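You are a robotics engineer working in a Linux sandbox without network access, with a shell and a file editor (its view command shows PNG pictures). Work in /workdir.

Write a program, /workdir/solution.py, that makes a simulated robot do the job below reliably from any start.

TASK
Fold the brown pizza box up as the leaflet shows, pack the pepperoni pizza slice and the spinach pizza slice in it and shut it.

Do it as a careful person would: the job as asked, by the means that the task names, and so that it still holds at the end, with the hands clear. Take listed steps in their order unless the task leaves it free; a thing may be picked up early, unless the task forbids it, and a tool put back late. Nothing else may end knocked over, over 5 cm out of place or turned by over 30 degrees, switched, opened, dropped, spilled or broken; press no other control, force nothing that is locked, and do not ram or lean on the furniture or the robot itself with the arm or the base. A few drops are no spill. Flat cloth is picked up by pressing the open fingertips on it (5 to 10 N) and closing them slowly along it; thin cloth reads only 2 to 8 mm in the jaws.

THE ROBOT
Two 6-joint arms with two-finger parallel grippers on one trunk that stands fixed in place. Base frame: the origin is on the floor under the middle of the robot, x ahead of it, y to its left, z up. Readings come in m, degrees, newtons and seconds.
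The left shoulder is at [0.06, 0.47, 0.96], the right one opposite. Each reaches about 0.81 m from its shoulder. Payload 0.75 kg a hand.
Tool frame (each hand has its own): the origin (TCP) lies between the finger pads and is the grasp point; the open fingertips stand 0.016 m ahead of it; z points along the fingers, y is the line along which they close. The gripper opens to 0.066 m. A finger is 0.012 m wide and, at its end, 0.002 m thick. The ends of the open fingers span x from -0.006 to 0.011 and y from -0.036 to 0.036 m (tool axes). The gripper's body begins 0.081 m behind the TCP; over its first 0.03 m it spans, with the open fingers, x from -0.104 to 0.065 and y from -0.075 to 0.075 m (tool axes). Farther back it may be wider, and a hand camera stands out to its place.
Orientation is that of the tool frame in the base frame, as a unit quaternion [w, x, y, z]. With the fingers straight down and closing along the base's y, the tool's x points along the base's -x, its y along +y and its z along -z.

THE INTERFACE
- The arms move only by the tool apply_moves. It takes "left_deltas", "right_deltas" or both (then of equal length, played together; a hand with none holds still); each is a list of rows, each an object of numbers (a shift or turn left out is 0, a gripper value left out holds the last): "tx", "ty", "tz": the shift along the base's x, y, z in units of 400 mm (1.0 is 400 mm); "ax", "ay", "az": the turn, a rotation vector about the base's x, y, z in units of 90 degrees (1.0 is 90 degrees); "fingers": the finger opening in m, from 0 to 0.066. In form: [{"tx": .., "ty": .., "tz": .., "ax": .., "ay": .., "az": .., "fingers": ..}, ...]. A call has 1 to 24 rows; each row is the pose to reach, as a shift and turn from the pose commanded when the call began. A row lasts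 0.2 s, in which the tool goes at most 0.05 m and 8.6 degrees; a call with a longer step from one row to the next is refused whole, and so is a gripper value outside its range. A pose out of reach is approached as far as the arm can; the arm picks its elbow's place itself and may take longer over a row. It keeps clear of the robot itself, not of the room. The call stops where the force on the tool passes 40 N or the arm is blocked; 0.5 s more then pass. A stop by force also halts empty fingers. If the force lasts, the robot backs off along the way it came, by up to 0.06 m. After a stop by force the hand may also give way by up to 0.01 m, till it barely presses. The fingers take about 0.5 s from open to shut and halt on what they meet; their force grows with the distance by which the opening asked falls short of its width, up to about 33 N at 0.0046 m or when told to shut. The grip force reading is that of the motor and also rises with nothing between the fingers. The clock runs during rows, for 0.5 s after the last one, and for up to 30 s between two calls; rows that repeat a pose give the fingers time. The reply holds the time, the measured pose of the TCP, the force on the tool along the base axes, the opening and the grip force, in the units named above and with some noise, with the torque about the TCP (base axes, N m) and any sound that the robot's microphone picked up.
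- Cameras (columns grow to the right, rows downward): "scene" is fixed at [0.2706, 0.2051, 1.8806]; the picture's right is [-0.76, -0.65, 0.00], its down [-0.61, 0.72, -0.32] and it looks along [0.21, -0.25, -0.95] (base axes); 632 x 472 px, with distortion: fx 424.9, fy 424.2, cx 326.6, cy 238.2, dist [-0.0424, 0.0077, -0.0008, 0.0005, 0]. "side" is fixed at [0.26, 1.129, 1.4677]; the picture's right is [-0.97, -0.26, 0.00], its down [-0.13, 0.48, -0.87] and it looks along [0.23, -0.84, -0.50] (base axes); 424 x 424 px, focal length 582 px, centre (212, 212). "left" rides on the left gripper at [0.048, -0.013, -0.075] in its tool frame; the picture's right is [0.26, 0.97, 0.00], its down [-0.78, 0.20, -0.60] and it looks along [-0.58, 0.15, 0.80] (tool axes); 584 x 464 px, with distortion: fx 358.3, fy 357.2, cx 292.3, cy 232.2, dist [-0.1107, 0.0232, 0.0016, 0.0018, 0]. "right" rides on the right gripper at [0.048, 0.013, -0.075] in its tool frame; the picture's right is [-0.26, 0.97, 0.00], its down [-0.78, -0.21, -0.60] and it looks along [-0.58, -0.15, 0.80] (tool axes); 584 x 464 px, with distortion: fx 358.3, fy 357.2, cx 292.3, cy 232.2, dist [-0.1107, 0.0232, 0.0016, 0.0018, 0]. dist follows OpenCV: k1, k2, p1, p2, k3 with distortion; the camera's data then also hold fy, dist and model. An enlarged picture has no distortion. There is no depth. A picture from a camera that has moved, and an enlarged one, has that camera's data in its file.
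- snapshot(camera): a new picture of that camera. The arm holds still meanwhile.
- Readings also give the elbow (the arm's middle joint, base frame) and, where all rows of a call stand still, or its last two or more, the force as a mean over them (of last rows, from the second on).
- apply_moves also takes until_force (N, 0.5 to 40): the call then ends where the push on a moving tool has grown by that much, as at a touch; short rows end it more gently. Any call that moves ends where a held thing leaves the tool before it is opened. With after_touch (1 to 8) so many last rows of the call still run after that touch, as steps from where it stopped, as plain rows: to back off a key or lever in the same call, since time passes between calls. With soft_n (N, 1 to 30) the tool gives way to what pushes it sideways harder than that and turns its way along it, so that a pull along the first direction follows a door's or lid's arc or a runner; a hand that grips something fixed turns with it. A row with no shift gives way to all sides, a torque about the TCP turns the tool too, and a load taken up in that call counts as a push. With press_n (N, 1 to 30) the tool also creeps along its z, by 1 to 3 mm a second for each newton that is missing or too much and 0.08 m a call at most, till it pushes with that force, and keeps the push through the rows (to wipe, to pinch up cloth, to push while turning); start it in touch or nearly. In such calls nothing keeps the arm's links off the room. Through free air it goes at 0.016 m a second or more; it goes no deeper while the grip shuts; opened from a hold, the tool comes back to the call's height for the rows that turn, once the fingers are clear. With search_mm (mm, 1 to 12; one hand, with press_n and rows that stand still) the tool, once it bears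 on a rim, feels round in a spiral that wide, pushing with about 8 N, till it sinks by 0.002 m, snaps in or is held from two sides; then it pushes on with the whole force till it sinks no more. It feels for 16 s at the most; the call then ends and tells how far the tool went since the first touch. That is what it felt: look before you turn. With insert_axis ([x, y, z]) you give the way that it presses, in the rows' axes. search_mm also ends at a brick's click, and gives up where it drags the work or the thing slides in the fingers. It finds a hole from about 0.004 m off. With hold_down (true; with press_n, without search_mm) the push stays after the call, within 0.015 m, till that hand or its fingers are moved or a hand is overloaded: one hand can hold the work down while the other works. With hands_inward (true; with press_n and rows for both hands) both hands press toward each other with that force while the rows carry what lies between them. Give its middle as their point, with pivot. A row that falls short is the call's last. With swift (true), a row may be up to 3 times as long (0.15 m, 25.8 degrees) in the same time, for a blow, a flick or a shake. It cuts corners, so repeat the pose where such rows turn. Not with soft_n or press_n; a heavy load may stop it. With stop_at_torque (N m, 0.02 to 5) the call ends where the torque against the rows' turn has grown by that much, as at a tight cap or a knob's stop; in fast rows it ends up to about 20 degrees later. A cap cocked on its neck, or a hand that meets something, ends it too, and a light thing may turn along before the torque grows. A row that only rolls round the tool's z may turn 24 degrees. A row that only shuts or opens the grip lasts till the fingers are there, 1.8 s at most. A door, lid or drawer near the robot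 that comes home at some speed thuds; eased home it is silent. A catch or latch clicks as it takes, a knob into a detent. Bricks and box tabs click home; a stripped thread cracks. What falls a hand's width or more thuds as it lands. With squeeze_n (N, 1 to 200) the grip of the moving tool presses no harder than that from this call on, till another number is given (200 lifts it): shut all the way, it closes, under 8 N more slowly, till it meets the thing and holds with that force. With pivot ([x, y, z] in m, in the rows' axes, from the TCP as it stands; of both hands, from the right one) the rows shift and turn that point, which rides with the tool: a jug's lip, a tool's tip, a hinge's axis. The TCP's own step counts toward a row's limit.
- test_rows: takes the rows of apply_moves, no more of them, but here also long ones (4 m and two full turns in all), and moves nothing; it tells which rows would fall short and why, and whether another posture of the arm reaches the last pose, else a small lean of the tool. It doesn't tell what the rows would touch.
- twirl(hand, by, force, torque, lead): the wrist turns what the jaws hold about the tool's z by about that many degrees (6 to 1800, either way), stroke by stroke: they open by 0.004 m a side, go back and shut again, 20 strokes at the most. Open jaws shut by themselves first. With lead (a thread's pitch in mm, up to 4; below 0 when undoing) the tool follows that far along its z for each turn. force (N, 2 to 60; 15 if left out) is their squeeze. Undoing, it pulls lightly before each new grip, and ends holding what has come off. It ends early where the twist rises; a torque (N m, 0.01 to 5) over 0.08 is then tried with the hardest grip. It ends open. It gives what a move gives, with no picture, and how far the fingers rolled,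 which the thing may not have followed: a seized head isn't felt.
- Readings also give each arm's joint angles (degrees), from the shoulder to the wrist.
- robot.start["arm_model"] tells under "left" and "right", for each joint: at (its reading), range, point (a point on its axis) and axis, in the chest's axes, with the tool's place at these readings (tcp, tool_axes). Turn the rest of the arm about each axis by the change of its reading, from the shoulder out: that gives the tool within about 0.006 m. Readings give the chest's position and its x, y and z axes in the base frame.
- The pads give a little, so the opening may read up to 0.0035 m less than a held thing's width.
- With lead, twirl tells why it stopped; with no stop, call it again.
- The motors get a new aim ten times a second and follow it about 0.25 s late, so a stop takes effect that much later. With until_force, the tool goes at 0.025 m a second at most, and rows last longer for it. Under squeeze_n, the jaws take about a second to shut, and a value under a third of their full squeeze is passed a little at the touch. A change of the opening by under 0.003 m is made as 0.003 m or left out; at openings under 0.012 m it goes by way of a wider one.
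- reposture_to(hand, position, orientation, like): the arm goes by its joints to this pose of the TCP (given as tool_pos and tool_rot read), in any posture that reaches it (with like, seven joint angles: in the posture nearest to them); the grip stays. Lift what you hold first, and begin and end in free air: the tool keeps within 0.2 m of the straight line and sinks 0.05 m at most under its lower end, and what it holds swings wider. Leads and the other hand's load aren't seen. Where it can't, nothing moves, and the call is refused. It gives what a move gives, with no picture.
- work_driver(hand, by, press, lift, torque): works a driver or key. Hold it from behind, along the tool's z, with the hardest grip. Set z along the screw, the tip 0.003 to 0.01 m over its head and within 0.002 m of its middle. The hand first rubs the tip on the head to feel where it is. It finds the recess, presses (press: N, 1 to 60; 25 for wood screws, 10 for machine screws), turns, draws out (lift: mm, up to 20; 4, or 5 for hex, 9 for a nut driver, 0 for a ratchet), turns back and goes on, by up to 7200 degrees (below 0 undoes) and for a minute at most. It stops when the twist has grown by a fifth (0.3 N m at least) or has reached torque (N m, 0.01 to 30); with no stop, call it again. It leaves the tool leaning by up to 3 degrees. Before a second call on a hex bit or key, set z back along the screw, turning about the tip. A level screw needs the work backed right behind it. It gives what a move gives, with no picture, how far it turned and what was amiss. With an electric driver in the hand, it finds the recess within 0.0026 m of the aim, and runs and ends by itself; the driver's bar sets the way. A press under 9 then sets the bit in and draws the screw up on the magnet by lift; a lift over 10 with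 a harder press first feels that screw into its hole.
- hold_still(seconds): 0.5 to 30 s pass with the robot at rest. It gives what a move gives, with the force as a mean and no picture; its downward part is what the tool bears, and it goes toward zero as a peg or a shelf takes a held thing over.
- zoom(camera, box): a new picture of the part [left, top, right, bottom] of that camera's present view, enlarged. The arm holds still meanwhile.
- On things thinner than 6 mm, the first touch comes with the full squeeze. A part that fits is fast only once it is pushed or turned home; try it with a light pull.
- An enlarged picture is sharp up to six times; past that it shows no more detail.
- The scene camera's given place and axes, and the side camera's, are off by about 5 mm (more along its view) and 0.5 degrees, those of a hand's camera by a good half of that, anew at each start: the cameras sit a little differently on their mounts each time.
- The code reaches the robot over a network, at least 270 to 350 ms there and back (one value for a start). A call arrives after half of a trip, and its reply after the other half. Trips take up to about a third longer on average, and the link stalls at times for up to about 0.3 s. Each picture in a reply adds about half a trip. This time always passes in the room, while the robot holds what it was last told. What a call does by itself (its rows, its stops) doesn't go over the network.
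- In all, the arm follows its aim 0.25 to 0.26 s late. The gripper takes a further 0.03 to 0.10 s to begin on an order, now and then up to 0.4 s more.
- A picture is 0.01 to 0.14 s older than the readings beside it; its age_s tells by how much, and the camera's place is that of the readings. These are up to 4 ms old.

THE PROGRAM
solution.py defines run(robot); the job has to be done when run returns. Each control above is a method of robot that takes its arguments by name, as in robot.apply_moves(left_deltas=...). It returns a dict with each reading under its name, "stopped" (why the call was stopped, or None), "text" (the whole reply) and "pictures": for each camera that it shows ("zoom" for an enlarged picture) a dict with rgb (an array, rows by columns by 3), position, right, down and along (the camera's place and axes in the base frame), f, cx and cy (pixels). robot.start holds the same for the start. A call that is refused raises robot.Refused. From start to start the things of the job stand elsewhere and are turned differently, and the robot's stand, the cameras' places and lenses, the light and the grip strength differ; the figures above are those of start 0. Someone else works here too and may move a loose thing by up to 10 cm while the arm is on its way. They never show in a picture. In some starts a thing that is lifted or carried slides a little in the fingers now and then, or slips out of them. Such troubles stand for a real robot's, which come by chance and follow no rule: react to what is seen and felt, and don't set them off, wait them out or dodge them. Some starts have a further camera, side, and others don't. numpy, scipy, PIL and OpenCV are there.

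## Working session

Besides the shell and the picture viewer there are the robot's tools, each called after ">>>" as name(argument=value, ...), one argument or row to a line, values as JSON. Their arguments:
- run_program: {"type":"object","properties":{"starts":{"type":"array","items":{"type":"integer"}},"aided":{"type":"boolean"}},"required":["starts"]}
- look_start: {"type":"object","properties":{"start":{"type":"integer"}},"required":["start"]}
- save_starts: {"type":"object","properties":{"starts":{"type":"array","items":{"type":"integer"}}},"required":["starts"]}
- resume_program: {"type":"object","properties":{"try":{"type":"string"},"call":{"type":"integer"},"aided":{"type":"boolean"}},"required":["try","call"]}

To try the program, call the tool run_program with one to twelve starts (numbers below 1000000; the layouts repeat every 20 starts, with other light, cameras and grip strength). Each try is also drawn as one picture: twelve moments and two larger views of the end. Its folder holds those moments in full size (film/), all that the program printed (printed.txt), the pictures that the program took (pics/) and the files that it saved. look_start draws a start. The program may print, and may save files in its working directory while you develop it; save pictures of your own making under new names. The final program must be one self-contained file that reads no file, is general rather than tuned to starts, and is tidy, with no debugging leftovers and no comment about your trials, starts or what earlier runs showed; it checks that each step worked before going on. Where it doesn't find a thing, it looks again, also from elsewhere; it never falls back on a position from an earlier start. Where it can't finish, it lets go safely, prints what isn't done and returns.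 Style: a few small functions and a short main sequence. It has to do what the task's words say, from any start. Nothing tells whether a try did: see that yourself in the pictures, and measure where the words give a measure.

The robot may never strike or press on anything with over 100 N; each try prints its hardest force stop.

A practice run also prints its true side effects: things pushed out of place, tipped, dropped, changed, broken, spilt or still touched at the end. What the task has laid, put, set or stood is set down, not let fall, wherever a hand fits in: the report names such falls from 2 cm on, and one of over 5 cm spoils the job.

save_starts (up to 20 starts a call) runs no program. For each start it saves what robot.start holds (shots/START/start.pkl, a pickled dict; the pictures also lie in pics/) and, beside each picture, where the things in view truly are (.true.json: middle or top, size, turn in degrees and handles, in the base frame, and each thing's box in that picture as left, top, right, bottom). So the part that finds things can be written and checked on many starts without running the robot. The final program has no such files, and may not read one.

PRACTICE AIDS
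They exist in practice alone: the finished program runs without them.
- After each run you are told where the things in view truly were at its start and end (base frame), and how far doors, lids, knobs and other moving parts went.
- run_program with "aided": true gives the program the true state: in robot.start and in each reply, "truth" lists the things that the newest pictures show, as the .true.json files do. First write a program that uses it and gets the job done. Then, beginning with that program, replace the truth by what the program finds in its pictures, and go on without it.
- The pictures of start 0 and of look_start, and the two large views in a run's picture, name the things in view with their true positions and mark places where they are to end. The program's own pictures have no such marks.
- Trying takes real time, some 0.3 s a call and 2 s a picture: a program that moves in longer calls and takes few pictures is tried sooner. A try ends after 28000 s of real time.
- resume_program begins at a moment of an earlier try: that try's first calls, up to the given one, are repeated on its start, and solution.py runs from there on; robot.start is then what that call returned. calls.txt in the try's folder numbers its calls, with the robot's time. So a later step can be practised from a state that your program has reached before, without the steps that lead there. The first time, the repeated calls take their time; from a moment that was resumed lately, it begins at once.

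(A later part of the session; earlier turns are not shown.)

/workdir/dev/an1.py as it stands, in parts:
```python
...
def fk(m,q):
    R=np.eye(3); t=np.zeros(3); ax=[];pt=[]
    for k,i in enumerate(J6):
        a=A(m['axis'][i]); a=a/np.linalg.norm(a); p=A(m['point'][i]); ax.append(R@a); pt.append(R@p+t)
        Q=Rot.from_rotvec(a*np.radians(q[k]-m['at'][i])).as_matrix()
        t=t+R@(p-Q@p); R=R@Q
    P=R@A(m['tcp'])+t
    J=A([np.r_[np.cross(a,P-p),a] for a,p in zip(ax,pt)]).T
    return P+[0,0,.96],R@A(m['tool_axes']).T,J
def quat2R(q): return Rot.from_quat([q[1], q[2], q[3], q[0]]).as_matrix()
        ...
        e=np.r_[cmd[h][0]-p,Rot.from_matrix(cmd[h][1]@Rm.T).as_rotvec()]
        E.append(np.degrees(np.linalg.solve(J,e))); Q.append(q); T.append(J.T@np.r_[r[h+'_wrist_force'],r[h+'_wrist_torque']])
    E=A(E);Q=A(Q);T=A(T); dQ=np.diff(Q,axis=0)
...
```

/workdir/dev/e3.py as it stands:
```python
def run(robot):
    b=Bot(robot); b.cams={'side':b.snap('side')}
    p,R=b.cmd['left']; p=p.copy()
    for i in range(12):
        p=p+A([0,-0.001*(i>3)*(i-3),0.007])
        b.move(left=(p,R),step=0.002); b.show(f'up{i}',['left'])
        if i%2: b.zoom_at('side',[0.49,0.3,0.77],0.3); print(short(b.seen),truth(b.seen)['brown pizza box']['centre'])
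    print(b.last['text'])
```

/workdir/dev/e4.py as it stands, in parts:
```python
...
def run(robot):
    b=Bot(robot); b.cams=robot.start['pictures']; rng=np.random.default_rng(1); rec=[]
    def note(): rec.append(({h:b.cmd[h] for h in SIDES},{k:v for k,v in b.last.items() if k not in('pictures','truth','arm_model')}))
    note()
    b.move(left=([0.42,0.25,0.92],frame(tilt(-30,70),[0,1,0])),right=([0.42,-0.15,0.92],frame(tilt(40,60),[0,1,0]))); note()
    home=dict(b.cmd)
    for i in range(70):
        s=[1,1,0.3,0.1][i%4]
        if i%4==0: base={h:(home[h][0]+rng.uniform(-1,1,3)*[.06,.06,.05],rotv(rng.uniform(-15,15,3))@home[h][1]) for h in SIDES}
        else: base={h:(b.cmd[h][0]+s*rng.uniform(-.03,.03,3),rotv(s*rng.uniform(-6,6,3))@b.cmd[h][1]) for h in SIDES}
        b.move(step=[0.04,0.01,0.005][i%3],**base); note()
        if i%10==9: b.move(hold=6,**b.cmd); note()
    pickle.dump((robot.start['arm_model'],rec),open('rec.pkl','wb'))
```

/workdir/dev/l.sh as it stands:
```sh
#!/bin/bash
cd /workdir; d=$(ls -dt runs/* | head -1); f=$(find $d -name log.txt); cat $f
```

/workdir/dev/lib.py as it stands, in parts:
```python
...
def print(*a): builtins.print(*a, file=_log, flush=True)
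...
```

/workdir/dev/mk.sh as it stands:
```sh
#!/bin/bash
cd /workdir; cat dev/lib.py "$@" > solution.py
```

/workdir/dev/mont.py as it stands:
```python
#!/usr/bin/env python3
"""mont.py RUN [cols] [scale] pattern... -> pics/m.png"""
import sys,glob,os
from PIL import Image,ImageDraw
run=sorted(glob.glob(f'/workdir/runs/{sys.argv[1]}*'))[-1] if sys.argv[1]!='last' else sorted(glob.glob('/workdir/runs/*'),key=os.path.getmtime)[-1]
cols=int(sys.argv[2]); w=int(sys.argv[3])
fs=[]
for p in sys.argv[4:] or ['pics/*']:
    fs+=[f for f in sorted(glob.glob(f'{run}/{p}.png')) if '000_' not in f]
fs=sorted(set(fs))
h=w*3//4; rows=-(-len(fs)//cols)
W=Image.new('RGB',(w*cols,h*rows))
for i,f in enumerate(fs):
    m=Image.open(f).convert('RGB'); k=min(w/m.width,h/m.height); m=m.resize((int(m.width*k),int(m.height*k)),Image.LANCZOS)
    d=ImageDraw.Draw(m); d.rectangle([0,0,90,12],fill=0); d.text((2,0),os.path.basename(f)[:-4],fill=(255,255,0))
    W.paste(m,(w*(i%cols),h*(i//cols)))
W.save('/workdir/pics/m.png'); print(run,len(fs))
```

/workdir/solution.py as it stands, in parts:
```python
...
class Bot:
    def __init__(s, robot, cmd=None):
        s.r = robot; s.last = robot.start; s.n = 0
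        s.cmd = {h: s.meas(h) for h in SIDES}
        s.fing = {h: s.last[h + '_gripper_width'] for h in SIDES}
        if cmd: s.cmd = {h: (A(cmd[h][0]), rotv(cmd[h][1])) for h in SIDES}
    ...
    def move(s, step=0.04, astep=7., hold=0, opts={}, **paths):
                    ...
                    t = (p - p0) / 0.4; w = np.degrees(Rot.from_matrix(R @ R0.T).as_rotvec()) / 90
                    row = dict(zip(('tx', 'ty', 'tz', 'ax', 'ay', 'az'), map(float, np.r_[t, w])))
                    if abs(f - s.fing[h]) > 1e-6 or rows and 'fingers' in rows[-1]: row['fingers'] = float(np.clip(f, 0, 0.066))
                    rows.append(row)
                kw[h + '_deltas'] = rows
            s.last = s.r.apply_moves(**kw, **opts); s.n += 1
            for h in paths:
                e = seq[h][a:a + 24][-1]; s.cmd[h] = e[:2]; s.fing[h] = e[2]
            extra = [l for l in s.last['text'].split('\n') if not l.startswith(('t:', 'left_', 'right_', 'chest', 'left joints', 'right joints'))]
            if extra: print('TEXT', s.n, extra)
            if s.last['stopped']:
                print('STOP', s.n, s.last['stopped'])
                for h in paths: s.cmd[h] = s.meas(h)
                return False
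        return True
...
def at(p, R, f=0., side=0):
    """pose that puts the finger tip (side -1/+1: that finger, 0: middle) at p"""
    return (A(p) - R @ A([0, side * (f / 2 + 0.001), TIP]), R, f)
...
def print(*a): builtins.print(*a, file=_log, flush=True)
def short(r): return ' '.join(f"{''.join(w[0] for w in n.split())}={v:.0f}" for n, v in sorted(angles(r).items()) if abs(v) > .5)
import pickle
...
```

View /workdir/pics/m.png

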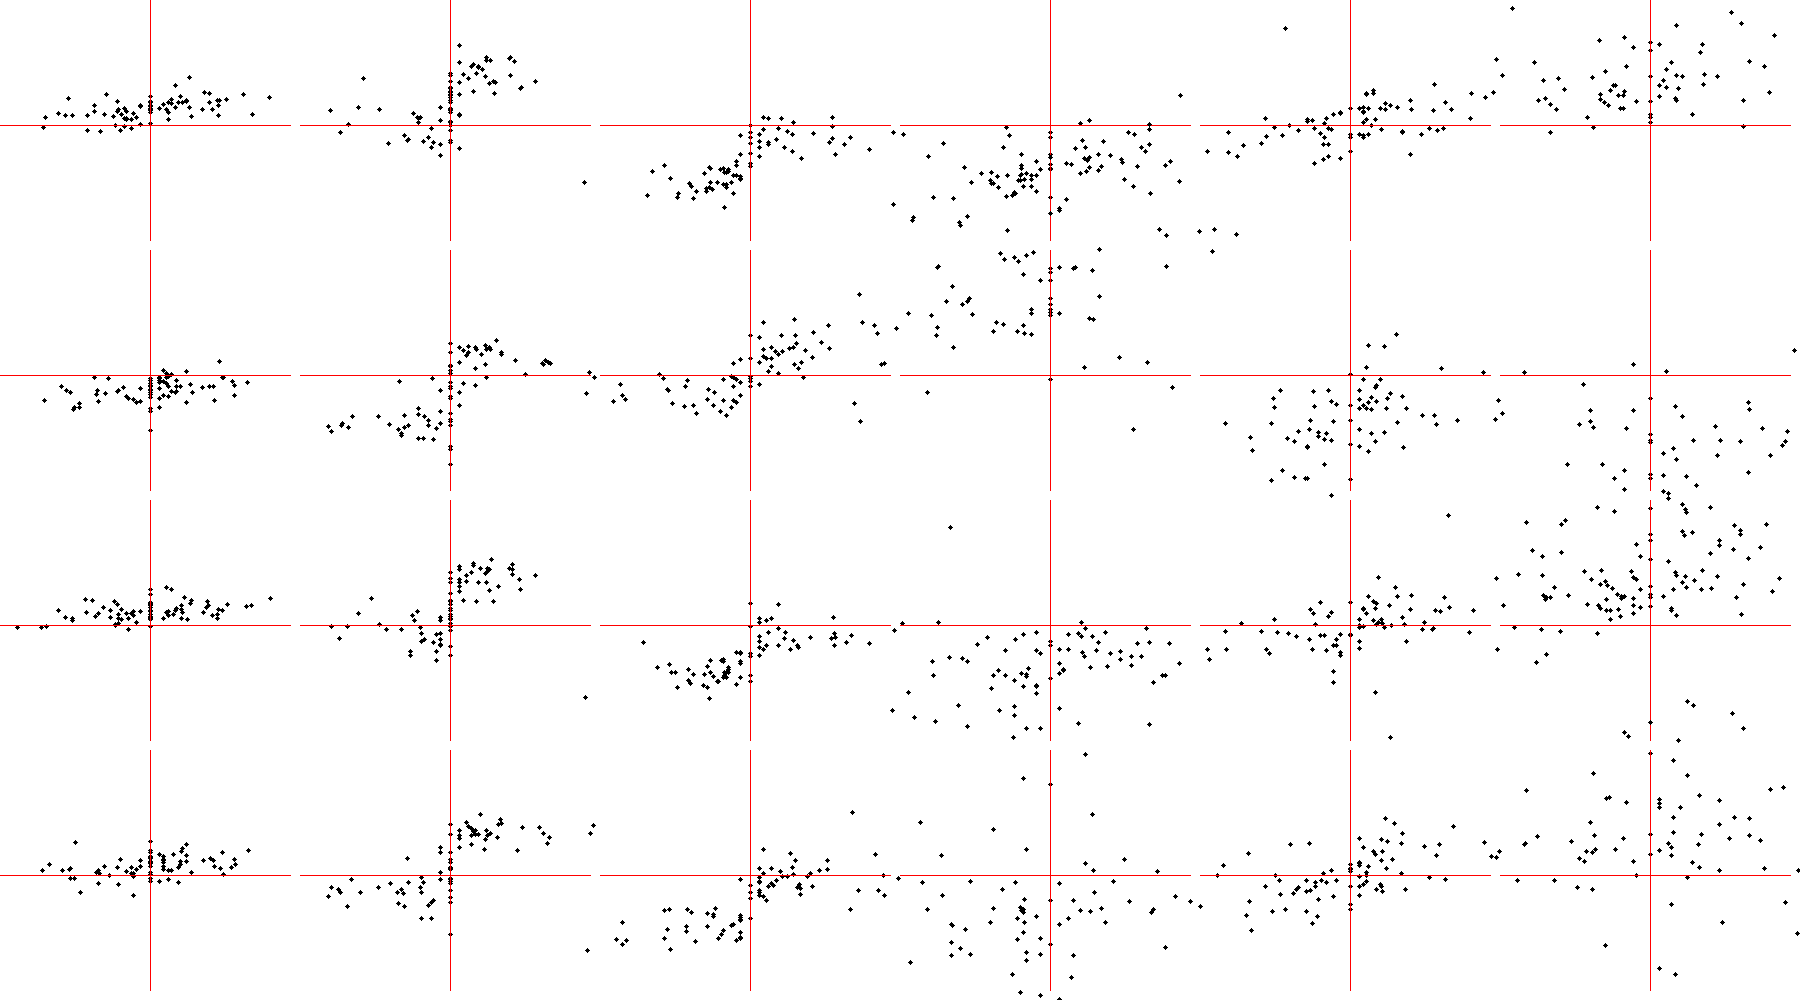

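```bash
cd /workdir; cat > dev/an2.py <<'E'
exec(open('dev/an1.py').read().split('img=')[0])
from scipy.optimize import least_squares
for run in ['006_start19','006_start14']:
  am,rec=pickle.load(open(f'runs/{run}/rec.pkl','rb'))
  for h in ['left','right']:
    X=[];Y=[];prev=None;s=np.zeros(6); rows=[]
    for cmd,r in rec:
        q=A(r[h+'_joint angles'])[J6]; P,R,J=fk(am[h],q)
        p=A(r[h+'_tool_pos']); Rm=quat2R(r[h+'_tool_rot'])
        e=np.r_[cmd[h][0]-p,Rot.from_matrix(cmd[h][1]@Rm.T).as_rotvec()]
        if prev is not None:
            d=q-prev
            ok=abs(d[1])>.25 and abs(d[2])>.25
            s=np.where(abs(d)>.15,np.sign(d),0)
            if ok: rows.append((J,s.copy(),e,d))
        prev=q
    w=A([1,1,1,.2,.2,.2])*1000
    M=np.vstack([np.c_[J*s*np.pi/180,J[:,1:3]*np.pi/180,J[:,4]*np.pi/180,np.eye(6)*A([1e-3]*3+[np.pi/180]*3)]*w[:,None] for J,s,e,d in rows]); y=np.concatenate([e*w for J,s,e,d in rows])
    x=np.linalg.solve(M.T@M+1e-2*np.eye(M.shape[1]),M.T@y); res=(y-M@x).reshape(-1,6)
    print(run,h,len(rows),'fric',x[:6],'sag',x[6:9],'c',x[9:],'\n   res',res.std(0),'raw',y.reshape(-1,6).std(0))
    for i in range(1,len(rec)):
        if np.allclose(rec[i][0][h][0],rec[i-1][0][h][0]): print('  creep',(A(rec[i][1][h+'_tool_pos'])-rec[i-1][1][h+'_tool_pos'])*1000,end='')
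    print()
E
python3 dev/an2.py
cat > dev/an3.py <<'E'
import json,numpy as np,cv2
A=np.array
def rect(f,c,yaw,z=.743,k=3000):
    im=cv2.imread(f+'.png'); cam=json.load(open(f+'.json'))
    X,Y=np.meshgrid(np.arange(-.16,.16,1/k),np.arange(-.39,.22,1/k),indexing='ij')
    y=np.radians(yaw); P=np.stack([c[0]+np.cos(y)*X-np.sin(y)*Y,c[1]+np.sin(y)*X+np.cos(y)*Y,z+0*X],-1)-cam['position']
    d=P@A(cam['along']); u=cam['cx']+cam['f']*(P@A(cam['right']))/d; v=cam['cy']+cam['f']*(P@A(cam['down']))/d
    return cv2.remap(im,u.astype('f'),v.astype('f'),cv2.INTER_CUBIC)
o=None
for n in ['008','009','010','011']:
    m=rect(f'runs/002_start14/pics/{n}_zoom',(.538,.237),-12)
    if o is None: o=m
    else:
        k=cv2.erode((m.max(2)>0).astype('u1'),np.ones((9,9)),borderValue=1); k=cv2.morphologyEx(k,cv2.MORPH_CLOSE,np.ones((31,31)))>0; o[k]=m[k]
cv2.imwrite('pics/rect.png',o)
b,g,r=[o[...,i].astype(float) for i in range(3)]
mask=((r-g)>8)&(r>80)
cs,_=cv2.findContours(mask.astype('u1'),cv2.RETR_CCOMP,cv2.CHAIN_APPROX_NONE)
for c in sorted(cs,key=cv2.contourArea)[::-1][:6]:
    p=cv2.approxPolyDP(c,2.2,True)[:,0]; print(len(p),[(round(v/3-160,1),round(u/3-390,1)) for u,v in p.tolist()][:100] if abs(p[:,1].mean()-480)<250 else '')
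E
python3 dev/an3.py
```

```text
006_start19 left 41 fric [0.14 0.57 0.49 0.11 0.24 0.07] sag [-0.8  -0.48  0.26] c [ 0.77 -0.67 -7.52  0.84  0.44  0.08] 
   res [0.82 0.86 1.59 0.81 0.91 0.65] raw [2.01 1.56 4.1  1.35 1.81 0.83]
  creep [ 0.5 -0.3  0.3]  creep [-0.3  0.2  0. ]  creep [-0.1  0.3  0.2]  creep [ 0.   0.  -0.1]  creep [0.7 0.2 0.4]  creep [ 0.2 -0.3  0.4]  creep [-0.7  0.3 -0.4]
006_start19 right 47 fric [0.12 0.61 0.34 0.19 0.18 0.13] sag [-1.66  0.45 -0.15] c [ 2.16  3.36 -6.6   0.48  0.51  0.49] 
   res [1.21 1.04 1.59 0.83 0.93 0.67] raw [1.72 1.61 3.64 1.46 1.56 0.78]
  creep [-0.3  0.  -1. ]  creep [0.5 0.6 0.7]  creep [-0.1 -0.2  0. ]  creep [0.3 0.3 0.2]  creep [0.3 0.  0.1]  creep [-0.1  0.   0. ]  creep [1.8 0.1 0.4]
006_start14 left 40 fric [0.08 0.54 0.45 0.13 0.25 0.09] sag [-0.81 -0.34  0.07] c [ 0.53 -0.57 -7.24  0.78  0.56  0.14] 
   res [0.6  0.64 1.32 0.68 0.69 0.62] raw [1.81 1.3  3.67 1.35 1.74 0.75]
  creep [ 0.7 -0.9  0. ]  creep [-0.2  0.1  0. ]  creep [-0.5  0.5  0.1]  creep [-0.2  0.1 -0.3]  creep [ 0.3 -0.2  0.2]  creep [-0.3 -0.8  0.3]  creep [-0.3  0.8  0.1]
006_start14 right 48 fric [0.1  0.63 0.46 0.16 0.16 0.11] sag [-1.45  0.39 -0.22] c [ 2.48  2.29 -8.23 -0.94  0.6  -0.04] 
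   res [0.69 0.61 1.4  0.7  1.   0.73] raw [1.79 1.42 3.27 1.26 1.41 0.87]
  creep [-0.5  0.3 -0.4]  creep [0.5 0.4 0.4]  creep [0.  0.2 0.2]  creep [0.3 0.4 0.2]  creep [ 0.5 -0.1  0.1]  creep [-0.3 -0.1 -0.4]  creep [0.6 0.2 0.5]
83 [(-90.0, 196.3), (-91.3, 186.3), (-93.0, 145.0), (-97.3, 144.0), (-97.0, 108.0), (-95.3, 97.0), (-96.0, 93.3), (-98.7, 93.3), (-99.7, 152.0), (-131.7, 151.7), (-141.3, 132.0), (-141.0, 93.3), (-143.0, 92.0), (-141.3, -80.3), (-141.0, -94.0), (-139.0, -94.7), (-138.7, -128.7), (-128.3, -147.7), (-96.7, -148.0), (-97.0, -94.3), (-94.3, -93.7), (-93.0, -99.7), (-93.0, -145.0), (-89.0, -145.0), (-89.7, -150.7), (-96.3, -152.0), (-100.0, -154.3), (-112.3, -166.3), (-120.7, -180.0), (-127.3, -194.0), (-126.3, -303.0), (-120.0, -306.7), (-88.0, -319.3), (-87.3, -325.0), (-85.7, -326.3), (-82.3, -326.0), (-81.0, -327.3), (-72.0, -357.7), (-68.7, -364.7), (70.3, -363.7), (81.3, -325.7), (85.7, -325.0), (87.0, -323.7), (87.0, -318.0), (124.7, -302.3), (126.0, -300.7), (125.0, -192.3), (116.3, -175.3), (108.0, -163.0), (96.3, -152.3), (92.3, -150.0), (85.7, -149.0), (85.0, -143.7), (88.3, -143.3), (89.0, -142.3), (89.0, -92.0), (92.0, -92.0), (92.7, -146.0), (124.7, -145.7), (134.7, -125.7), (134.3, -92.0), (136.3, -88.3), (134.3, 94.3), (132.3, 96.0), (132.0, 134.7), (121.7, 154.3), (90.0, 154.0), (90.0, 95.3), (87.3, 95.0), (87.7, 145.7), (83.7, 146.3), (83.0, 148.0), (81.3, 182.3), (79.3, 198.0), (62.3, 198.0), (59.7, 201.0), (29.7, 200.7), (27.3, 197.7), (-38.0, 197.0), (-40.3, 199.7), (-46.3, 200.0), (-70.7, 199.3), (-73.0, 196.7)]
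164 
153 
44 
4 [(-72.7, 92.3), (-36.0, 92.3), (-36.3, 87.7), (-72.3, 87.3)]
5 [(27.3, 89.0), (27.7, 93.3), (64.3, 93.3), (64.3, 89.3), (62.3, 88.7)]
```

View /workdir/pics/rect.png

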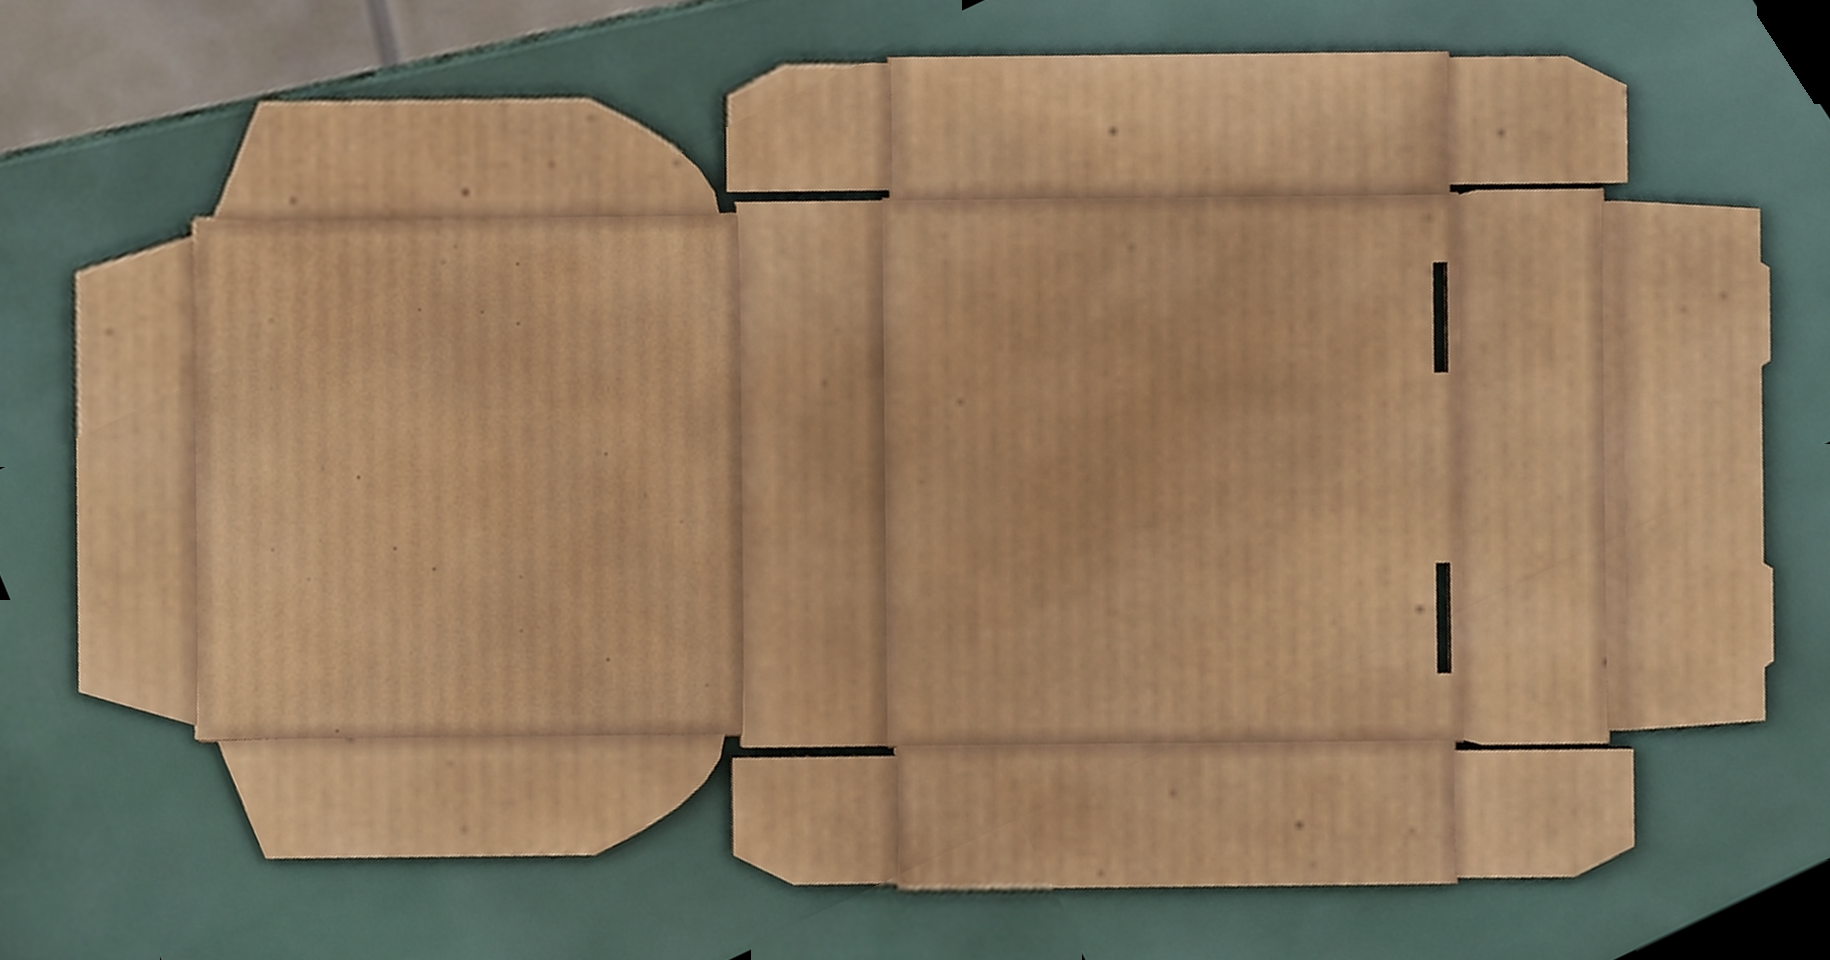

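```bash
cd /workdir
cat > dev/lib.py <<'E'
import json, pickle, builtins
import cv2
import numpy as np
from scipy.spatial.transform import Rotation
np.set_printoptions(precision=4, suppress=True, linewidth=200)
_log = open('log.txt', 'w')
def print(*a): builtins.print(*a, file=_log, flush=True)
A = np.array
def unit(v): v = A(v, float); return v / np.linalg.norm(v)
def turn(v): return cv2.Rodrigues(np.radians(A(v, float)))[0]
def angle_of(R): return np.degrees(Rotation.from_matrix(R).as_rotvec())
def Rz(a): return turn([0, 0, a])
def frame(z, y):
    z = unit(z); y = A(y, float); y = unit(y - z * (y @ z)); return np.c_[np.cross(y, z), y, z]
def tilt(az, el):
    az, el = np.radians([az, el]); return A([np.cos(el) * np.cos(az), np.cos(el) * np.sin(az), -np.sin(el)])
DOWN = np.diag([-1., 1, -1])
TIP = 0.016
JOINTS = [0, 1, 3, 4, 5, 6]
LAG = A([.11, .58, .45, .13, .22, .1])
STIFF = A([100., 150, 150, 25, 25, 10])

class Arm:
    def __init__(s, name, model, reply):
        s.name = name
        s.axis, s.point, s.zero, s.range = (A(model[k], float)[JOINTS] for k in ('axis', 'point', 'at', 'range'))
        s.axis /= np.linalg.norm(s.axis, axis=1)[:, None]
        s.point += reply['chest position']
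        s.tcp = A(model['tcp']) + reply['chest position'], Rotation.from_matrix(A(model['tool_axes']).T).as_matrix()
        s.read(reply)
        s.cmd = s.goal = s.pos, s.rot
        s.q, s.play, s.bias = s.joints.copy(), np.zeros(6), np.zeros(6)
        s.push, s.fingers = np.zeros(3), s.width
    def read(s, r):
        n = s.name
        s.pos, s.rot = A(r[n + '_tool_pos']), Rotation.from_quat(np.roll(r[n + '_tool_rot'], -1)).as_matrix()
        s.joints, s.width = A(r[n + '_joint angles'])[JOINTS], r[n + '_gripper_width']
        s.force, s.torque = A(r[n + '_wrist_force']), A(r[n + '_wrist_torque'])
    def forward(s, q):
        R, t, axes, points = np.eye(3), np.zeros(3), [], []
        for a, p, d in zip(s.axis, s.point, q - s.zero):
            axes.append(R @ a); points.append(R @ p + t)
            Q = turn(a * d); t = t + R @ (p - Q @ p); R = R @ Q
        p = R @ s.tcp[0] + t
        return p, R @ s.tcp[1], np.radians(np.c_[np.cross(axes, p - A(points)), np.degrees(axes)].T)
    def solve(s, p, R, q):
        w = A([1, 1, 1, .003, .003, .003])
        for _ in range(30):
            p0, R0, J = s.forward(q); e = np.r_[p - p0, angle_of(R @ R0.T)] * w
            if np.linalg.norm(e) < 1e-4: break
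            J = J * w[:, None]
            d = np.linalg.solve(J.T @ J + 2e-8 * np.eye(6), J.T @ e)
            q = np.clip(q + d * min(1, 20 / max(abs(d).max(), 1e-9)), *s.range.T)
        return q, np.linalg.norm(e)
    def command(s, p, R, push):
        q, miss = s.solve(p, R, s.q)
        if miss > .002: print('MISS', s.name, p, round(miss, 4), q.round(0))
        s.play = np.clip(s.play + (q - s.q) / .15, -1, 1); s.q = q
        J = s.forward(q)[2]
        d = J @ (LAG * s.play + np.degrees(np.degrees(J[:3].T @ push) / STIFF)) + s.bias
        return p + d[:3], turn(d[3:]) @ R
    def error(s): return np.r_[s.goal[0] - s.pos, angle_of(s.goal[1] @ s.rot.T)]

class Bot:
    def __init__(s, robot, state=None):
        s.r = robot; s.last = robot.start; s.n = 0
        if state: s.arms = state
        else: s.arms = {h: Arm(h, robot.start['arm_model'][h], robot.start) for h in ('left', 'right')}
        s.left, s.right = s.arms['left'], s.arms['right']
    def move(s, step=0.035, astep=6., hold=0, learn=False, opts={}, **paths):
        """paths: hand -> list of (pos, R, fingers, push), played together, waypoint by waypoint"""
        paths = {h: (p if isinstance(p, list) else [p]) for h, p in paths.items()}
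        cur = {h: s.arms[h].goal + (s.arms[h].fingers, s.arms[h].push) for h in paths}
        seq = {h: [] for h in paths}
        for k in range(max(map(len, paths.values()))):
            tg = {}
            for h, p in paths.items():
                w = tuple(p[min(k, len(p) - 1)]) + (None,) * 3
                tg[h] = tuple(cur[h][i] if w[i] is None else A(w[i], float) for i in range(4))
            rv = {h: angle_of(tg[h][1] @ cur[h][1].T) for h in paths}
            n = int(np.ceil(max(max(np.linalg.norm(tg[h][0] - cur[h][0]) / step, np.linalg.norm(rv[h]) / astep, np.linalg.norm(tg[h][3] - cur[h][3]) / 3, 1e-3) for h in paths)))
            for h in paths:
                c, t = cur[h], tg[h]
                for f in np.arange(1, n + 1) / n:
                    seq[h].append((c[0] + f * (t[0] - c[0]), turn(f * rv[h]) @ c[1], c[2] + f * (t[2] - c[2]), c[3] + f * (t[3] - c[3])))
                cur[h] = t
        for h in paths: seq[h] += [seq[h][-1]] * hold
        for a in range(0, len(seq[h]), 24):
            kw = {}
            for h in paths:
                arm = s.arms[h]; p0, R0 = arm.cmd; rows = []
                for p, R, f, push in seq[h][a:a + 24]:
                    arm.cmd = arm.command(p, R, push)
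                    row = dict(zip(('tx', 'ty', 'tz', 'ax', 'ay', 'az'), map(float, np.r_[(arm.cmd[0] - p0) / .4, angle_of(arm.cmd[1] @ R0.T) / 90])))
                    if abs(f - arm.fingers) > 1e-6: row['fingers'] = float(np.clip(f, 0, 0.066))
                    rows.append(row); arm.goal, arm.fingers, arm.push = (p, R), f, push
                kw[h + '_deltas'] = rows
            s.last = s.r.apply_moves(**kw, **opts); s.n += 1
            for arm in s.arms.values(): arm.read(s.last)
            extra = [l for l in s.last['text'].split('\n') if not l.startswith(('t:', 'left_', 'right_', 'chest', 'left joints', 'right joints'))]
            if extra: print('TEXT', s.n, extra)
            if s.last['stopped']:
                print('STOP', s.n, s.last['stopped'])
                for h in paths:
                    arm = s.arms[h]; arm.cmd = arm.goal = arm.pos, arm.rot; arm.q = arm.joints.copy(); arm.push = np.zeros(3); arm.play *= 0
                return False
        if learn:
            for h in paths: s.arms[h].bias = s.arms[h].bias + s.arms[h].error()
        return True
    def show(s, tag='', hs=('left', 'right')):
        for h in hs:
            a = s.arms[h]; e = -a.error()
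            print(f"[{s.n}] {tag} {h[0]} p{a.pos} err{(e[:3] * 1000).round(1)} r{e[3:].round(1)} F{a.force} w{a.width}")
    def snap(s, cam):
        r = s.r.snapshot(camera=cam); s.n += 1; s.seen = r
        return r['pictures'][cam]
    def zoom_at(s, cam, p, size):
        pic = s.cams[cam]
        d = A(p) - pic['position']; z = d @ pic['along']
        u = pic['cx'] + pic['f'] * (d @ pic['right']) / z; v = pic['cy'] + pic['f'] * (d @ pic['down']) / z
        H, W = pic['rgb'].shape[:2]; w = min(pic['f'] * size / z / 2, W / 2); h = w * H / W
        u = np.clip(u, w, W - w); v = np.clip(v, h, H - h)
        r = s.r.zoom(camera=cam, box=[int(u - w), int(v - h), int(u + w), int(v + h)]); s.n += 1; s.seen = r
        return r['pictures']['zoom']
def truth(r): return {t['name'].replace('brown pizza box ', ''): t for t in r.get('truth', [])}
def angles(r): return {n: t['now'] for n, t in truth(r).items() if 'now' in t}
def short(r): return ' '.join(f"{''.join(w[0] for w in n.split())}={v:.0f}" for n, v in sorted(angles(r).items()) if abs(v) > .5)
def boxframe(t):
    c = A(t['brown pizza box']['centre']); c[2] = 0.74
    return c, Rz(t['brown pizza box']['yaw'] - 180)
def at(p, R, f=0., side=0, push=(0, 0, 0)):
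    """pose that puts the finger tip (side -1/+1: that finger, 0: middle) at p"""
    return (A(p) - R @ A([0, side * (f / 2 + 0.001), TIP]), R, f, A(push, float))
E
cat > dev/e5.py <<'E'
def run(robot):
    b=Bot(robot); rng=np.random.default_rng(2); rec=[]; con=[]
    c,B=boxframe(truth(robot.start))
    rec.append(('scene',robot.start['pictures']['scene'],None))
    for h,sg in (('left',1),('right',-1)):
        o='left' if h=='right' else 'right'; arm=b.arms[h]
        b.move(**{o:([.3,-sg*.5,1.0],DOWN)},learn=True)
        for i in range(14):
            while True:
                p=c+B@A([rng.uniform(-.05,.13),rng.uniform(-.3,.1),rng.uniform(.06,.14)])
                az=np.degrees(np.arctan2(p[1]-sg*.47,p[0]-.06))+rng.uniform(-40,40)
                R=frame(tilt(az,rng.uniform(45,88)),Rz(az+rng.uniform(-90,90))@A([0,1,0]))
                q,m=arm.solve(p,R,arm.q)
                look=R@A([-.58,0,.8]); cp=p+R@A([.048,0,-.075]); hit=B.T@(cp+look*(.74-cp[2])/look[2]-c)
                if m<2e-4 and q[2]>35 and abs(q[4])<95 and abs(q[3])<110 and look[2]<-.4 and abs(hit[0])<.12 and -.33<hit[1]<.17: break
            b.move(**{h:(p,R,.066)},learn=True); b.show('',[h])
            rec.append((h,b.snap(h),(arm.pos,arm.rot,arm.joints)))
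        for p,az,el in (([.5,sg*.4 if sg>0 else -.47,.74],0,85),([.62,.35,.74] if sg>0 else [.55,-.1,.743],-20 if sg>0 else 60,55)):
            R=frame(tilt(az,el),Rz(az)@A([0,1,0])); p=A(p)
            b.move(**{h:[(arm.goal[0]*[1,1,0]+[0,0,.92],),at(p+[0,0,.15],R),at(p+[0,0,.02],R)]},learn=True)
            b.move(**{h:at(p,R,push=[0,0,-5])},step=.005)
            for F in ([0,0,-15],[6,0,-15],[-6,0,-15],[0,0,-15],[0,6,-15],[0,-6,-15],[0,0,-15],[0,0,-25],[0,0,-5]):
                b.move(**{h:at(p,R,push=F)},hold=3); b.show(str(F),[h])
                con.append((h,arm.cmd,arm.bias,arm.pos,arm.rot,arm.joints,arm.force,arm.torque,arm.forward(arm.joints)[2]))
            b.move(**{h:at(p+[0,0,.15],R)},learn=True)
    pickle.dump((robot.start['arm_model'],truth(robot.start),rec,con),open('rec.pkl','wb'))
E
dev/mk.sh dev/e5.py
```

```text
(no output)
```

>>> run_program(
  starts=[19,39],
  aided=true,
)

```text
start 19: the program crashed; ended at 178 s after 88 calls; force stops 13, the hardest at 51 N; side effects: none; picture: runs/007_start19/film.png
truly, at the start (base frame, m): brown pizza box middle [0.475, 0.14, 0.741], turned 178.0 degrees; pepperoni pizza slice middle [0.524, -0.323, 0.763], turned -61.0 degrees; brown pizza box inside top [0.475, 0.138, 0.743], turned 178.0 degrees; spinach pizza slice middle [0.645, -0.263, 0.763], turned -68.0 degrees; brown pizza box right side middle [0.359, 0.143, 0.741], turned to 0.0 degrees (shut 90.0, open 0.0); brown pizza box right back ear middle [0.356, 0.023, 0.741], turned to 0.0 degrees (shut 90.0, open 0.0); brown pizza box right front ear middle [0.363, 0.266, 0.741], turned to -0.0 degrees (shut 90.0, open 0.0); brown pizza box back wall middle [0.471, 0.019, 0.741], turned to -0.0 degrees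 (shut 90.0, open 0.0); brown pizza box right lid wing middle [0.362, -0.096, 0.741], turned to 0.0 degrees (shut 90.0, open 0.0); brown pizza box front wall middle [0.479, 0.261, 0.741], turned to -0.0 degrees (shut 90.0, open 0.0); brown pizza box wall top middle [0.479, 0.288, 0.741], turned to -0.0 degrees (shut 90.0, open 0.0); brown pizza box lid middle [0.468, -0.096, 0.741], turned to 0.0 degrees (shut 90.0, open 0.0); brown pizza box inner wall middle [0.48, 0.315, 0.741], turned to 0.0 degrees (shut 90.0, open 0.0)
truly, at the end (base frame, m): brown pizza box middle [0.475, 0.14, 0.741], turned 178.0 degrees; pepperoni pizza slice middle [0.524, -0.323, 0.763], turned -61.0 degrees; brown pizza box inside top [0.475, 0.138, 0.743], turned 178.0 degrees; spinach pizza slice middle [0.645, -0.263, 0.763], turned -68.0 degrees; brown pizza box back wall middle [0.471, 0.019, 0.741], turned to -0.0 degrees (shut 90.0, open 0.0); brown pizza box right back ear middle [0.356, 0.023, 0.741], turned to 0.0 degrees (shut 90.0, open 0.0); brown pizza box lid middle [0.468, -0.096, 0.741], turned to 0.0 degrees (shut 90.0, open 0.0); brown pizza box left back ear middle [0.587, 0.016, 0.741], turned to 0.0 degrees (shut 90.0, open 0.0); brown pizza box right lid wing middle [0.362, -0.096, 0.741], turned to 0.0 degrees (shut 90.0, open 0.0); brown pizza box left lid wing middle [0.573, -0.103, 0.741], turned to 0.0 degrees (shut 90.0, open 0.0); brown pizza box right side middle [0.359, 0.143, 0.741], turned to 0.0 degrees (shut 90.0, open 0.0); brown pizza box left side middle [0.59, 0.136, 0.741], turned to 0.0 degrees (shut 90.0, open 0.0); brown pizza box lid flap middle [0.464, -0.207, 0.741], turned to 0.0 degrees (shut 90.0, open 0.0); brown pizza box front wall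 middle [0.479, 0.261, 0.741], turned to -0.0 degrees (shut 90.0, open 0.0); brown pizza box right front ear middle [0.363, 0.266, 0.741], turned to -0.0 degrees (shut 90.0, open 0.0); brown pizza box wall top middle [0.479, 0.288, 0.741], turned to -0.0 degrees (shut 90.0, open 0.0)
truly, parts that move: brown pizza box right side turns from 90 (shut) to 0 (open) degrees: 0 at the start, 0 to 0 on the way, 0 at the end; brown pizza box right back ear turns from 90 (shut) to 0 (open) degrees: 0 at the start, 0 to 0 on the way, 0 at the end; brown pizza box right front ear turns from 90 (shut) to 0 (open) degrees: -0 at the start, -0 to -0 on the way, -0 at the end; brown pizza box back wall turns from 90 (shut) to 0 (open) degrees: -0 at the start, -0 to -0 on the way, -0 at the end; brown pizza box right lid wing turns from 90 (shut) to 0 (open) degrees: 0 at the start, 0 to 0 on the way, 0 at the end; brown pizza box front wall turns from 90 (shut) to 0 (open) degrees: -0 at the start, -0 to -0 on the way, -0 at the end; brown pizza box wall top turns from 90 (shut) to 0 (open) degrees: -0 at the start, -0 to -0 on the way, -0 at the end; brown pizza box lid turns from 90 (shut) to 0 (open) degrees: 0 at the start, 0 to 0 on the way, 0 at the end
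Traceback (most recent call last):
  File "solution.py", line 154, in run
    b.move(**{h:at(p,R,push=[0,0,-5])},step=.005)
    ~~~~~~^^^^^^^^^^^^^^^^^^^^^^^^^^^^^^^^^^^^^^^
  File "solution.py", line 98, in move
    s.last = s.r.apply_moves(**kw, **opts); s.n += 1
             ~~~~~~~~~~~~~~~^^^^^^^^^^^^^^
Refused: row 1 steps farther than a row can; nothing moved

start 39: the program crashed; ended at 175 s after 88 calls; force stops 11, the hardest at 47 N; side effects: none; picture: runs/007_start39/film.png
truly, at the start (base frame, m): brown pizza box middle [0.475, 0.14, 0.741], turned 178.0 degrees; pepperoni pizza slice middle [0.524, -0.323, 0.763], turned -61.0 degrees; brown pizza box inside top [0.475, 0.138, 0.743], turned 178.0 degrees; spinach pizza slice middle [0.645, -0.262, 0.763], turned -68.0 degrees; brown pizza box right side middle [0.359, 0.143, 0.741], turned to 0.0 degrees (shut 90.0, open 0.0); brown pizza box right back ear middle [0.356, 0.023, 0.741], turned to 0.0 degrees (shut 90.0, open 0.0); brown pizza box back wall middle [0.471, 0.019, 0.741], turned to -0.0 degrees (shut 90.0, open 0.0); brown pizza box right front ear middle [0.363, 0.266, 0.741], turned to -0.0 degrees (shut 90.0, open 0.0); brown pizza box right lid wing middle [0.362, -0.096, 0.741], turned to 0.0 degrees (shut 90.0, open 0.0); brown pizza box front wall middle [0.478, 0.261, 0.741], turned to -0.0 degrees (shut 90.0, open 0.0); brown pizza box lid middle [0.468, -0.096, 0.741], turned to 0.0 degrees (shut 90.0, open 0.0); brown pizza box wall top middle [0.479, 0.288, 0.741], turned to -0.0 degrees (shut 90.0, open 0.0); brown pizza box left side middle [0.59, 0.136, 0.741], turned to 0.0 degrees (shut 90.0, open 0.0); brown pizza box inner wall middle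 [0.48, 0.315, 0.741], turned to 0.0 degrees (shut 90.0, open 0.0); brown pizza box left back ear middle [0.587, 0.016, 0.741], turned to 0.0 degrees (shut 90.0, open 0.0); brown pizza box left front ear middle [0.594, 0.259, 0.741], turned to -0.0 degrees (shut 90.0, open 0.0)
truly, at the end (base frame, m): brown pizza box middle [0.475, 0.14, 0.741], turned 178.0 degrees; pepperoni pizza slice middle [0.524, -0.323, 0.763], turned -61.0 degrees; brown pizza box inside top [0.475, 0.138, 0.743], turned 178.0 degrees; spinach pizza slice middle [0.645, -0.262, 0.763], turned -68.0 degrees; brown pizza box back wall middle [0.471, 0.019, 0.741], turned to -0.0 degrees (shut 90.0, open 0.0); brown pizza box right back ear middle [0.356, 0.023, 0.741], turned to 0.0 degrees (shut 90.0, open 0.0); brown pizza box lid middle [0.468, -0.096, 0.741], turned to 0.0 degrees (shut 90.0, open 0.0); brown pizza box left back ear middle [0.587, 0.016, 0.741], turned to 0.0 degrees (shut 90.0, open 0.0); brown pizza box right lid wing middle [0.362, -0.096, 0.741], turned to 0.0 degrees (shut 90.0, open 0.0); brown pizza box left lid wing middle [0.573, -0.103, 0.741], turned to 0.0 degrees (shut 90.0, open 0.0); brown pizza box right side middle [0.359, 0.143, 0.741], turned to 0.0 degrees (shut 90.0, open 0.0); brown pizza box left side middle [0.59, 0.136, 0.741], turned to 0.0 degrees (shut 90.0, open 0.0); brown pizza box lid flap middle [0.464, -0.207, 0.741], turned to 0.0 degrees (shut 90.0, open 0.0); brown pizza box front wall middle [0.478, 0.261, 0.741], turned to -0.0 degrees (shut 90.0, open 0.0); brown pizza box right front ear middle [0.363, 0.266, 0.741], turned to -0.0 degrees (shut 90.0, open 0.0); brown pizza box wall top middle [0.479, 0.288, 0.741], turned to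 -0.0 degrees (shut 90.0, open 0.0)
truly, parts that move: brown pizza box right side turns from 90 (shut) to 0 (open) degrees: 0 at the start, 0 to 0 on the way, 0 at the end; brown pizza box right back ear turns from 90 (shut) to 0 (open) degrees: 0 at the start, 0 to 0 on the way, 0 at the end; brown pizza box back wall turns from 90 (shut) to 0 (open) degrees: -0 at the start, -0 to -0 on the way, -0 at the end; brown pizza box right front ear turns from 90 (shut) to 0 (open) degrees: -0 at the start, -0 to -0 on the way, -0 at the end; brown pizza box right lid wing turns from 90 (shut) to 0 (open) degrees: 0 at the start, 0 to 0 on the way, 0 at the end; brown pizza box front wall turns from 90 (shut) to 0 (open) degrees: -0 at the start, -0 to -0 on the way, -0 at the end; brown pizza box lid turns from 90 (shut) to 0 (open) degrees: 0 at the start, 0 to 0 on the way, 0 at the end; brown pizza box wall top turns from 90 (shut) to 0 (open) degrees: -0 at the start, -0 to -0 on the way, -0 at the end
Traceback (most recent call last):
  File "solution.py", line 154, in run
    b.move(**{h:at(p,R,push=[0,0,-5])},step=.005)
    ~~~~~~^^^^^^^^^^^^^^^^^^^^^^^^^^^^^^^^^^^^^^^
  File "solution.py", line 98, in move
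    s.last = s.r.apply_moves(**kw, **opts); s.n += 1
             ~~~~~~~~~~~~~~~^^^^^^^^^^^^^^
Refused: row 1 steps farther than a row can; nothing moved
```

```bash
cd /workdir; dev/l.sh | cut -c1-150 | awk 'NR<=34'; dev/mont.py last 7 270
```

```text
[2]  l p[0.4985 0.1107 0.8313] err[-3.2  3.9 -2.5] r[0.3 0.4 0.2] F[-10.7   9.1   1.2] w0.0661
[4]  l p[0.4355 0.0223 0.8306] err[-3.2  0.9 -8.5] r[ 0.9  0.1 -0.4] F[ 10.6 -12.7  -3.7] w0.0661
[7]  l p[ 0.4243 -0.0385  0.8044] err[3.3 1.1 3.6] r[ 0.2  1.3 -0.4] F[-1.2  4.7  2.7] w0.0661
[9]  l p[ 0.4326 -0.0586  0.8434] err[-1.  -1.9 -6.3] r[-0.5 -1.3  0.5] F[ 0.7 -1.8 -3.4] w0.0661
[11]  l p[0.5085 0.0727 0.8573] err[ 1.2 -1.5  7.2] r[-0.7  1.4  0.4] F[-15.4  13.9  -0.9] w0.0661
[13]  l p[ 0.4485 -0.002   0.8459] err[0.9 0.9 0.4] r[ 0.5 -2.  -0.5] F[-10.9  14.7   0.3] w0.0661
[15]  l p[0.4523 0.0309 0.8082] err[-3.1  0.8 -6.3] r[-0.2  1.9 -0.1] F[ 7.  -8.7 -5.2] w0.0661
[17]  l p[0.4356 0.0893 0.8435] err[ 4.3 -1.4  4.1] r[ 0.1 -0.2 -0.2] F[10.  -9.3 -4. ] w0.0661
[19]  l p[0.4287 0.0538 0.8245] err[-2.2  3.5  3.9] r[-0.  -1.5  0.8] F[ 1.6 -0.3  3.9] w0.0661
[22]  l p[0.4832 0.0345 0.8045] err[-0.3 -2.1 -1.1] r[ 0.6  2.  -0. ] F[-13.2  12.9   1.3] w0.0661
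[24]  l p[0.5229 0.09   0.8394] err[ 0.1 -1.3  0.4] r[-1.  -0.7 -0.4] F[-12.7  12.4   0.6] w0.0661
[26]  l p[0.4302 0.0305 0.8626] err[-1.   0.2 -5.4] r[ 1.  -1.2 -0. ] F[  9.4 -12.2  -3.8] w0.0661
[28]  l p[0.44   0.1357 0.8107] err[-1.3  2.6  2.1] r[-0.5  0.1  0.5] F[ 7.7 -9.5 -6. ] w0.0661
[31]  l p[0.4346 0.0558 0.8586] err[ 3.  -3.2  4.4] r[ 0.7  1.7 -0.4] F[-9.2  9.5  0.3] w0.0661
TEXT 36 ['stops so far: 1, the hardest at 40 N', 'stopped in row 5 (left hand): the force on the tool passed its limit at 40 N (the readings are from 
STOP 36 stopped in row 5 (left hand): the force on the tool passed its limit at 40 N (the readings are from after the stop); the commanded pose is now
[36] [0, 0, -15] l p[0.4916 0.4027 0.7566] err[-0. -0. -0.] r[-0. -0. -0.] F[-1.3 -0.3  3.1] w0.0
TEXT 37 ['stops so far: 2, the hardest at 41 N', 'stopped in row 4 (left hand): the force on the tool passed its limit at 41 N (the readings are from 
STOP 37 stopped in row 4 (left hand): the force on the tool passed its limit at 41 N (the readings are from after the stop); the commanded pose is now
[37] [6, 0, -15] l p[0.4927 0.402  0.7565] err[-0. -0. -0.] r[-0. -0. -0.] F[-2.   0.8  5.5] w0.0
TEXT 38 ['stops so far: 3, the hardest at 41 N', 'stopped in row 7 (left hand): the force on the tool passed its limit at 40 N (the readings are from 
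STOP 38 stopped in row 7 (left hand): the force on the tool passed its limit at 40 N (the readings are from after the stop); the commanded pose is now
[38] [-6, 0, -15] l p[0.493  0.402  0.7563] err[-0. -0. -0.] r[-0. -0. -0.] F[-1.3 -0.7  6.3] w0.0
TEXT 39 ['stops so far: 4, the hardest at 51 N', 'stopped in row 6 (left hand): the force on the tool passed its limit at 51 N (the readings are from 
STOP 39 stopped in row 6 (left hand): the force on the tool passed its limit at 51 N (the readings are from after the stop); the commanded pose is now
[39] [0, 0, -15] l p[0.4928 0.4017 0.7565] err[-0. -0. -0.] r[-0. -0. -0.] F[-4.8  0.3  5.2] w0.0
TEXT 40 ['stops so far: 5, the hardest at 51 N', 'stopped in row 5 (left hand): the force on the tool passed its limit at 40 N (the readings are from 
STOP 40 stopped in row 5 (left hand): the force on the tool passed its limit at 40 N (the readings are from after the stop); the commanded pose is now
[40] [0, 6, -15] l p[0.4929 0.4017 0.7564] err[-0. -0. -0.] r[-0. -0. -0.] F[-2.2  0.1  7.2] w0.0
TEXT 41 ['stops so far: 6, the hardest at 51 N', 'stopped in row 5 (left hand): the force on the tool passed its limit at 40 N (the readings are from 
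STOP 41 stopped in row 5 (left hand): the force on the tool passed its limit at 40 N (the readings are from after the stop); the commanded pose is now
[41] [0, -6, -15] l p[0.4933 0.4013 0.7563] err[-0. -0. -0.] r[-0. -0. -0.] F[-1.6 -0.3  5.7] w0.0
TEXT 42 ['stops so far: 7, the hardest at 51 N', 'stopped in row 5 (left hand): the force on the tool passed its limit at 40 N (the readings are from 
STOP 42 stopped in row 5 (left hand): the force on the tool passed its limit at 40 N (the readings are from after the stop); the commanded pose is now
/workdir/runs/007_start19 28
```

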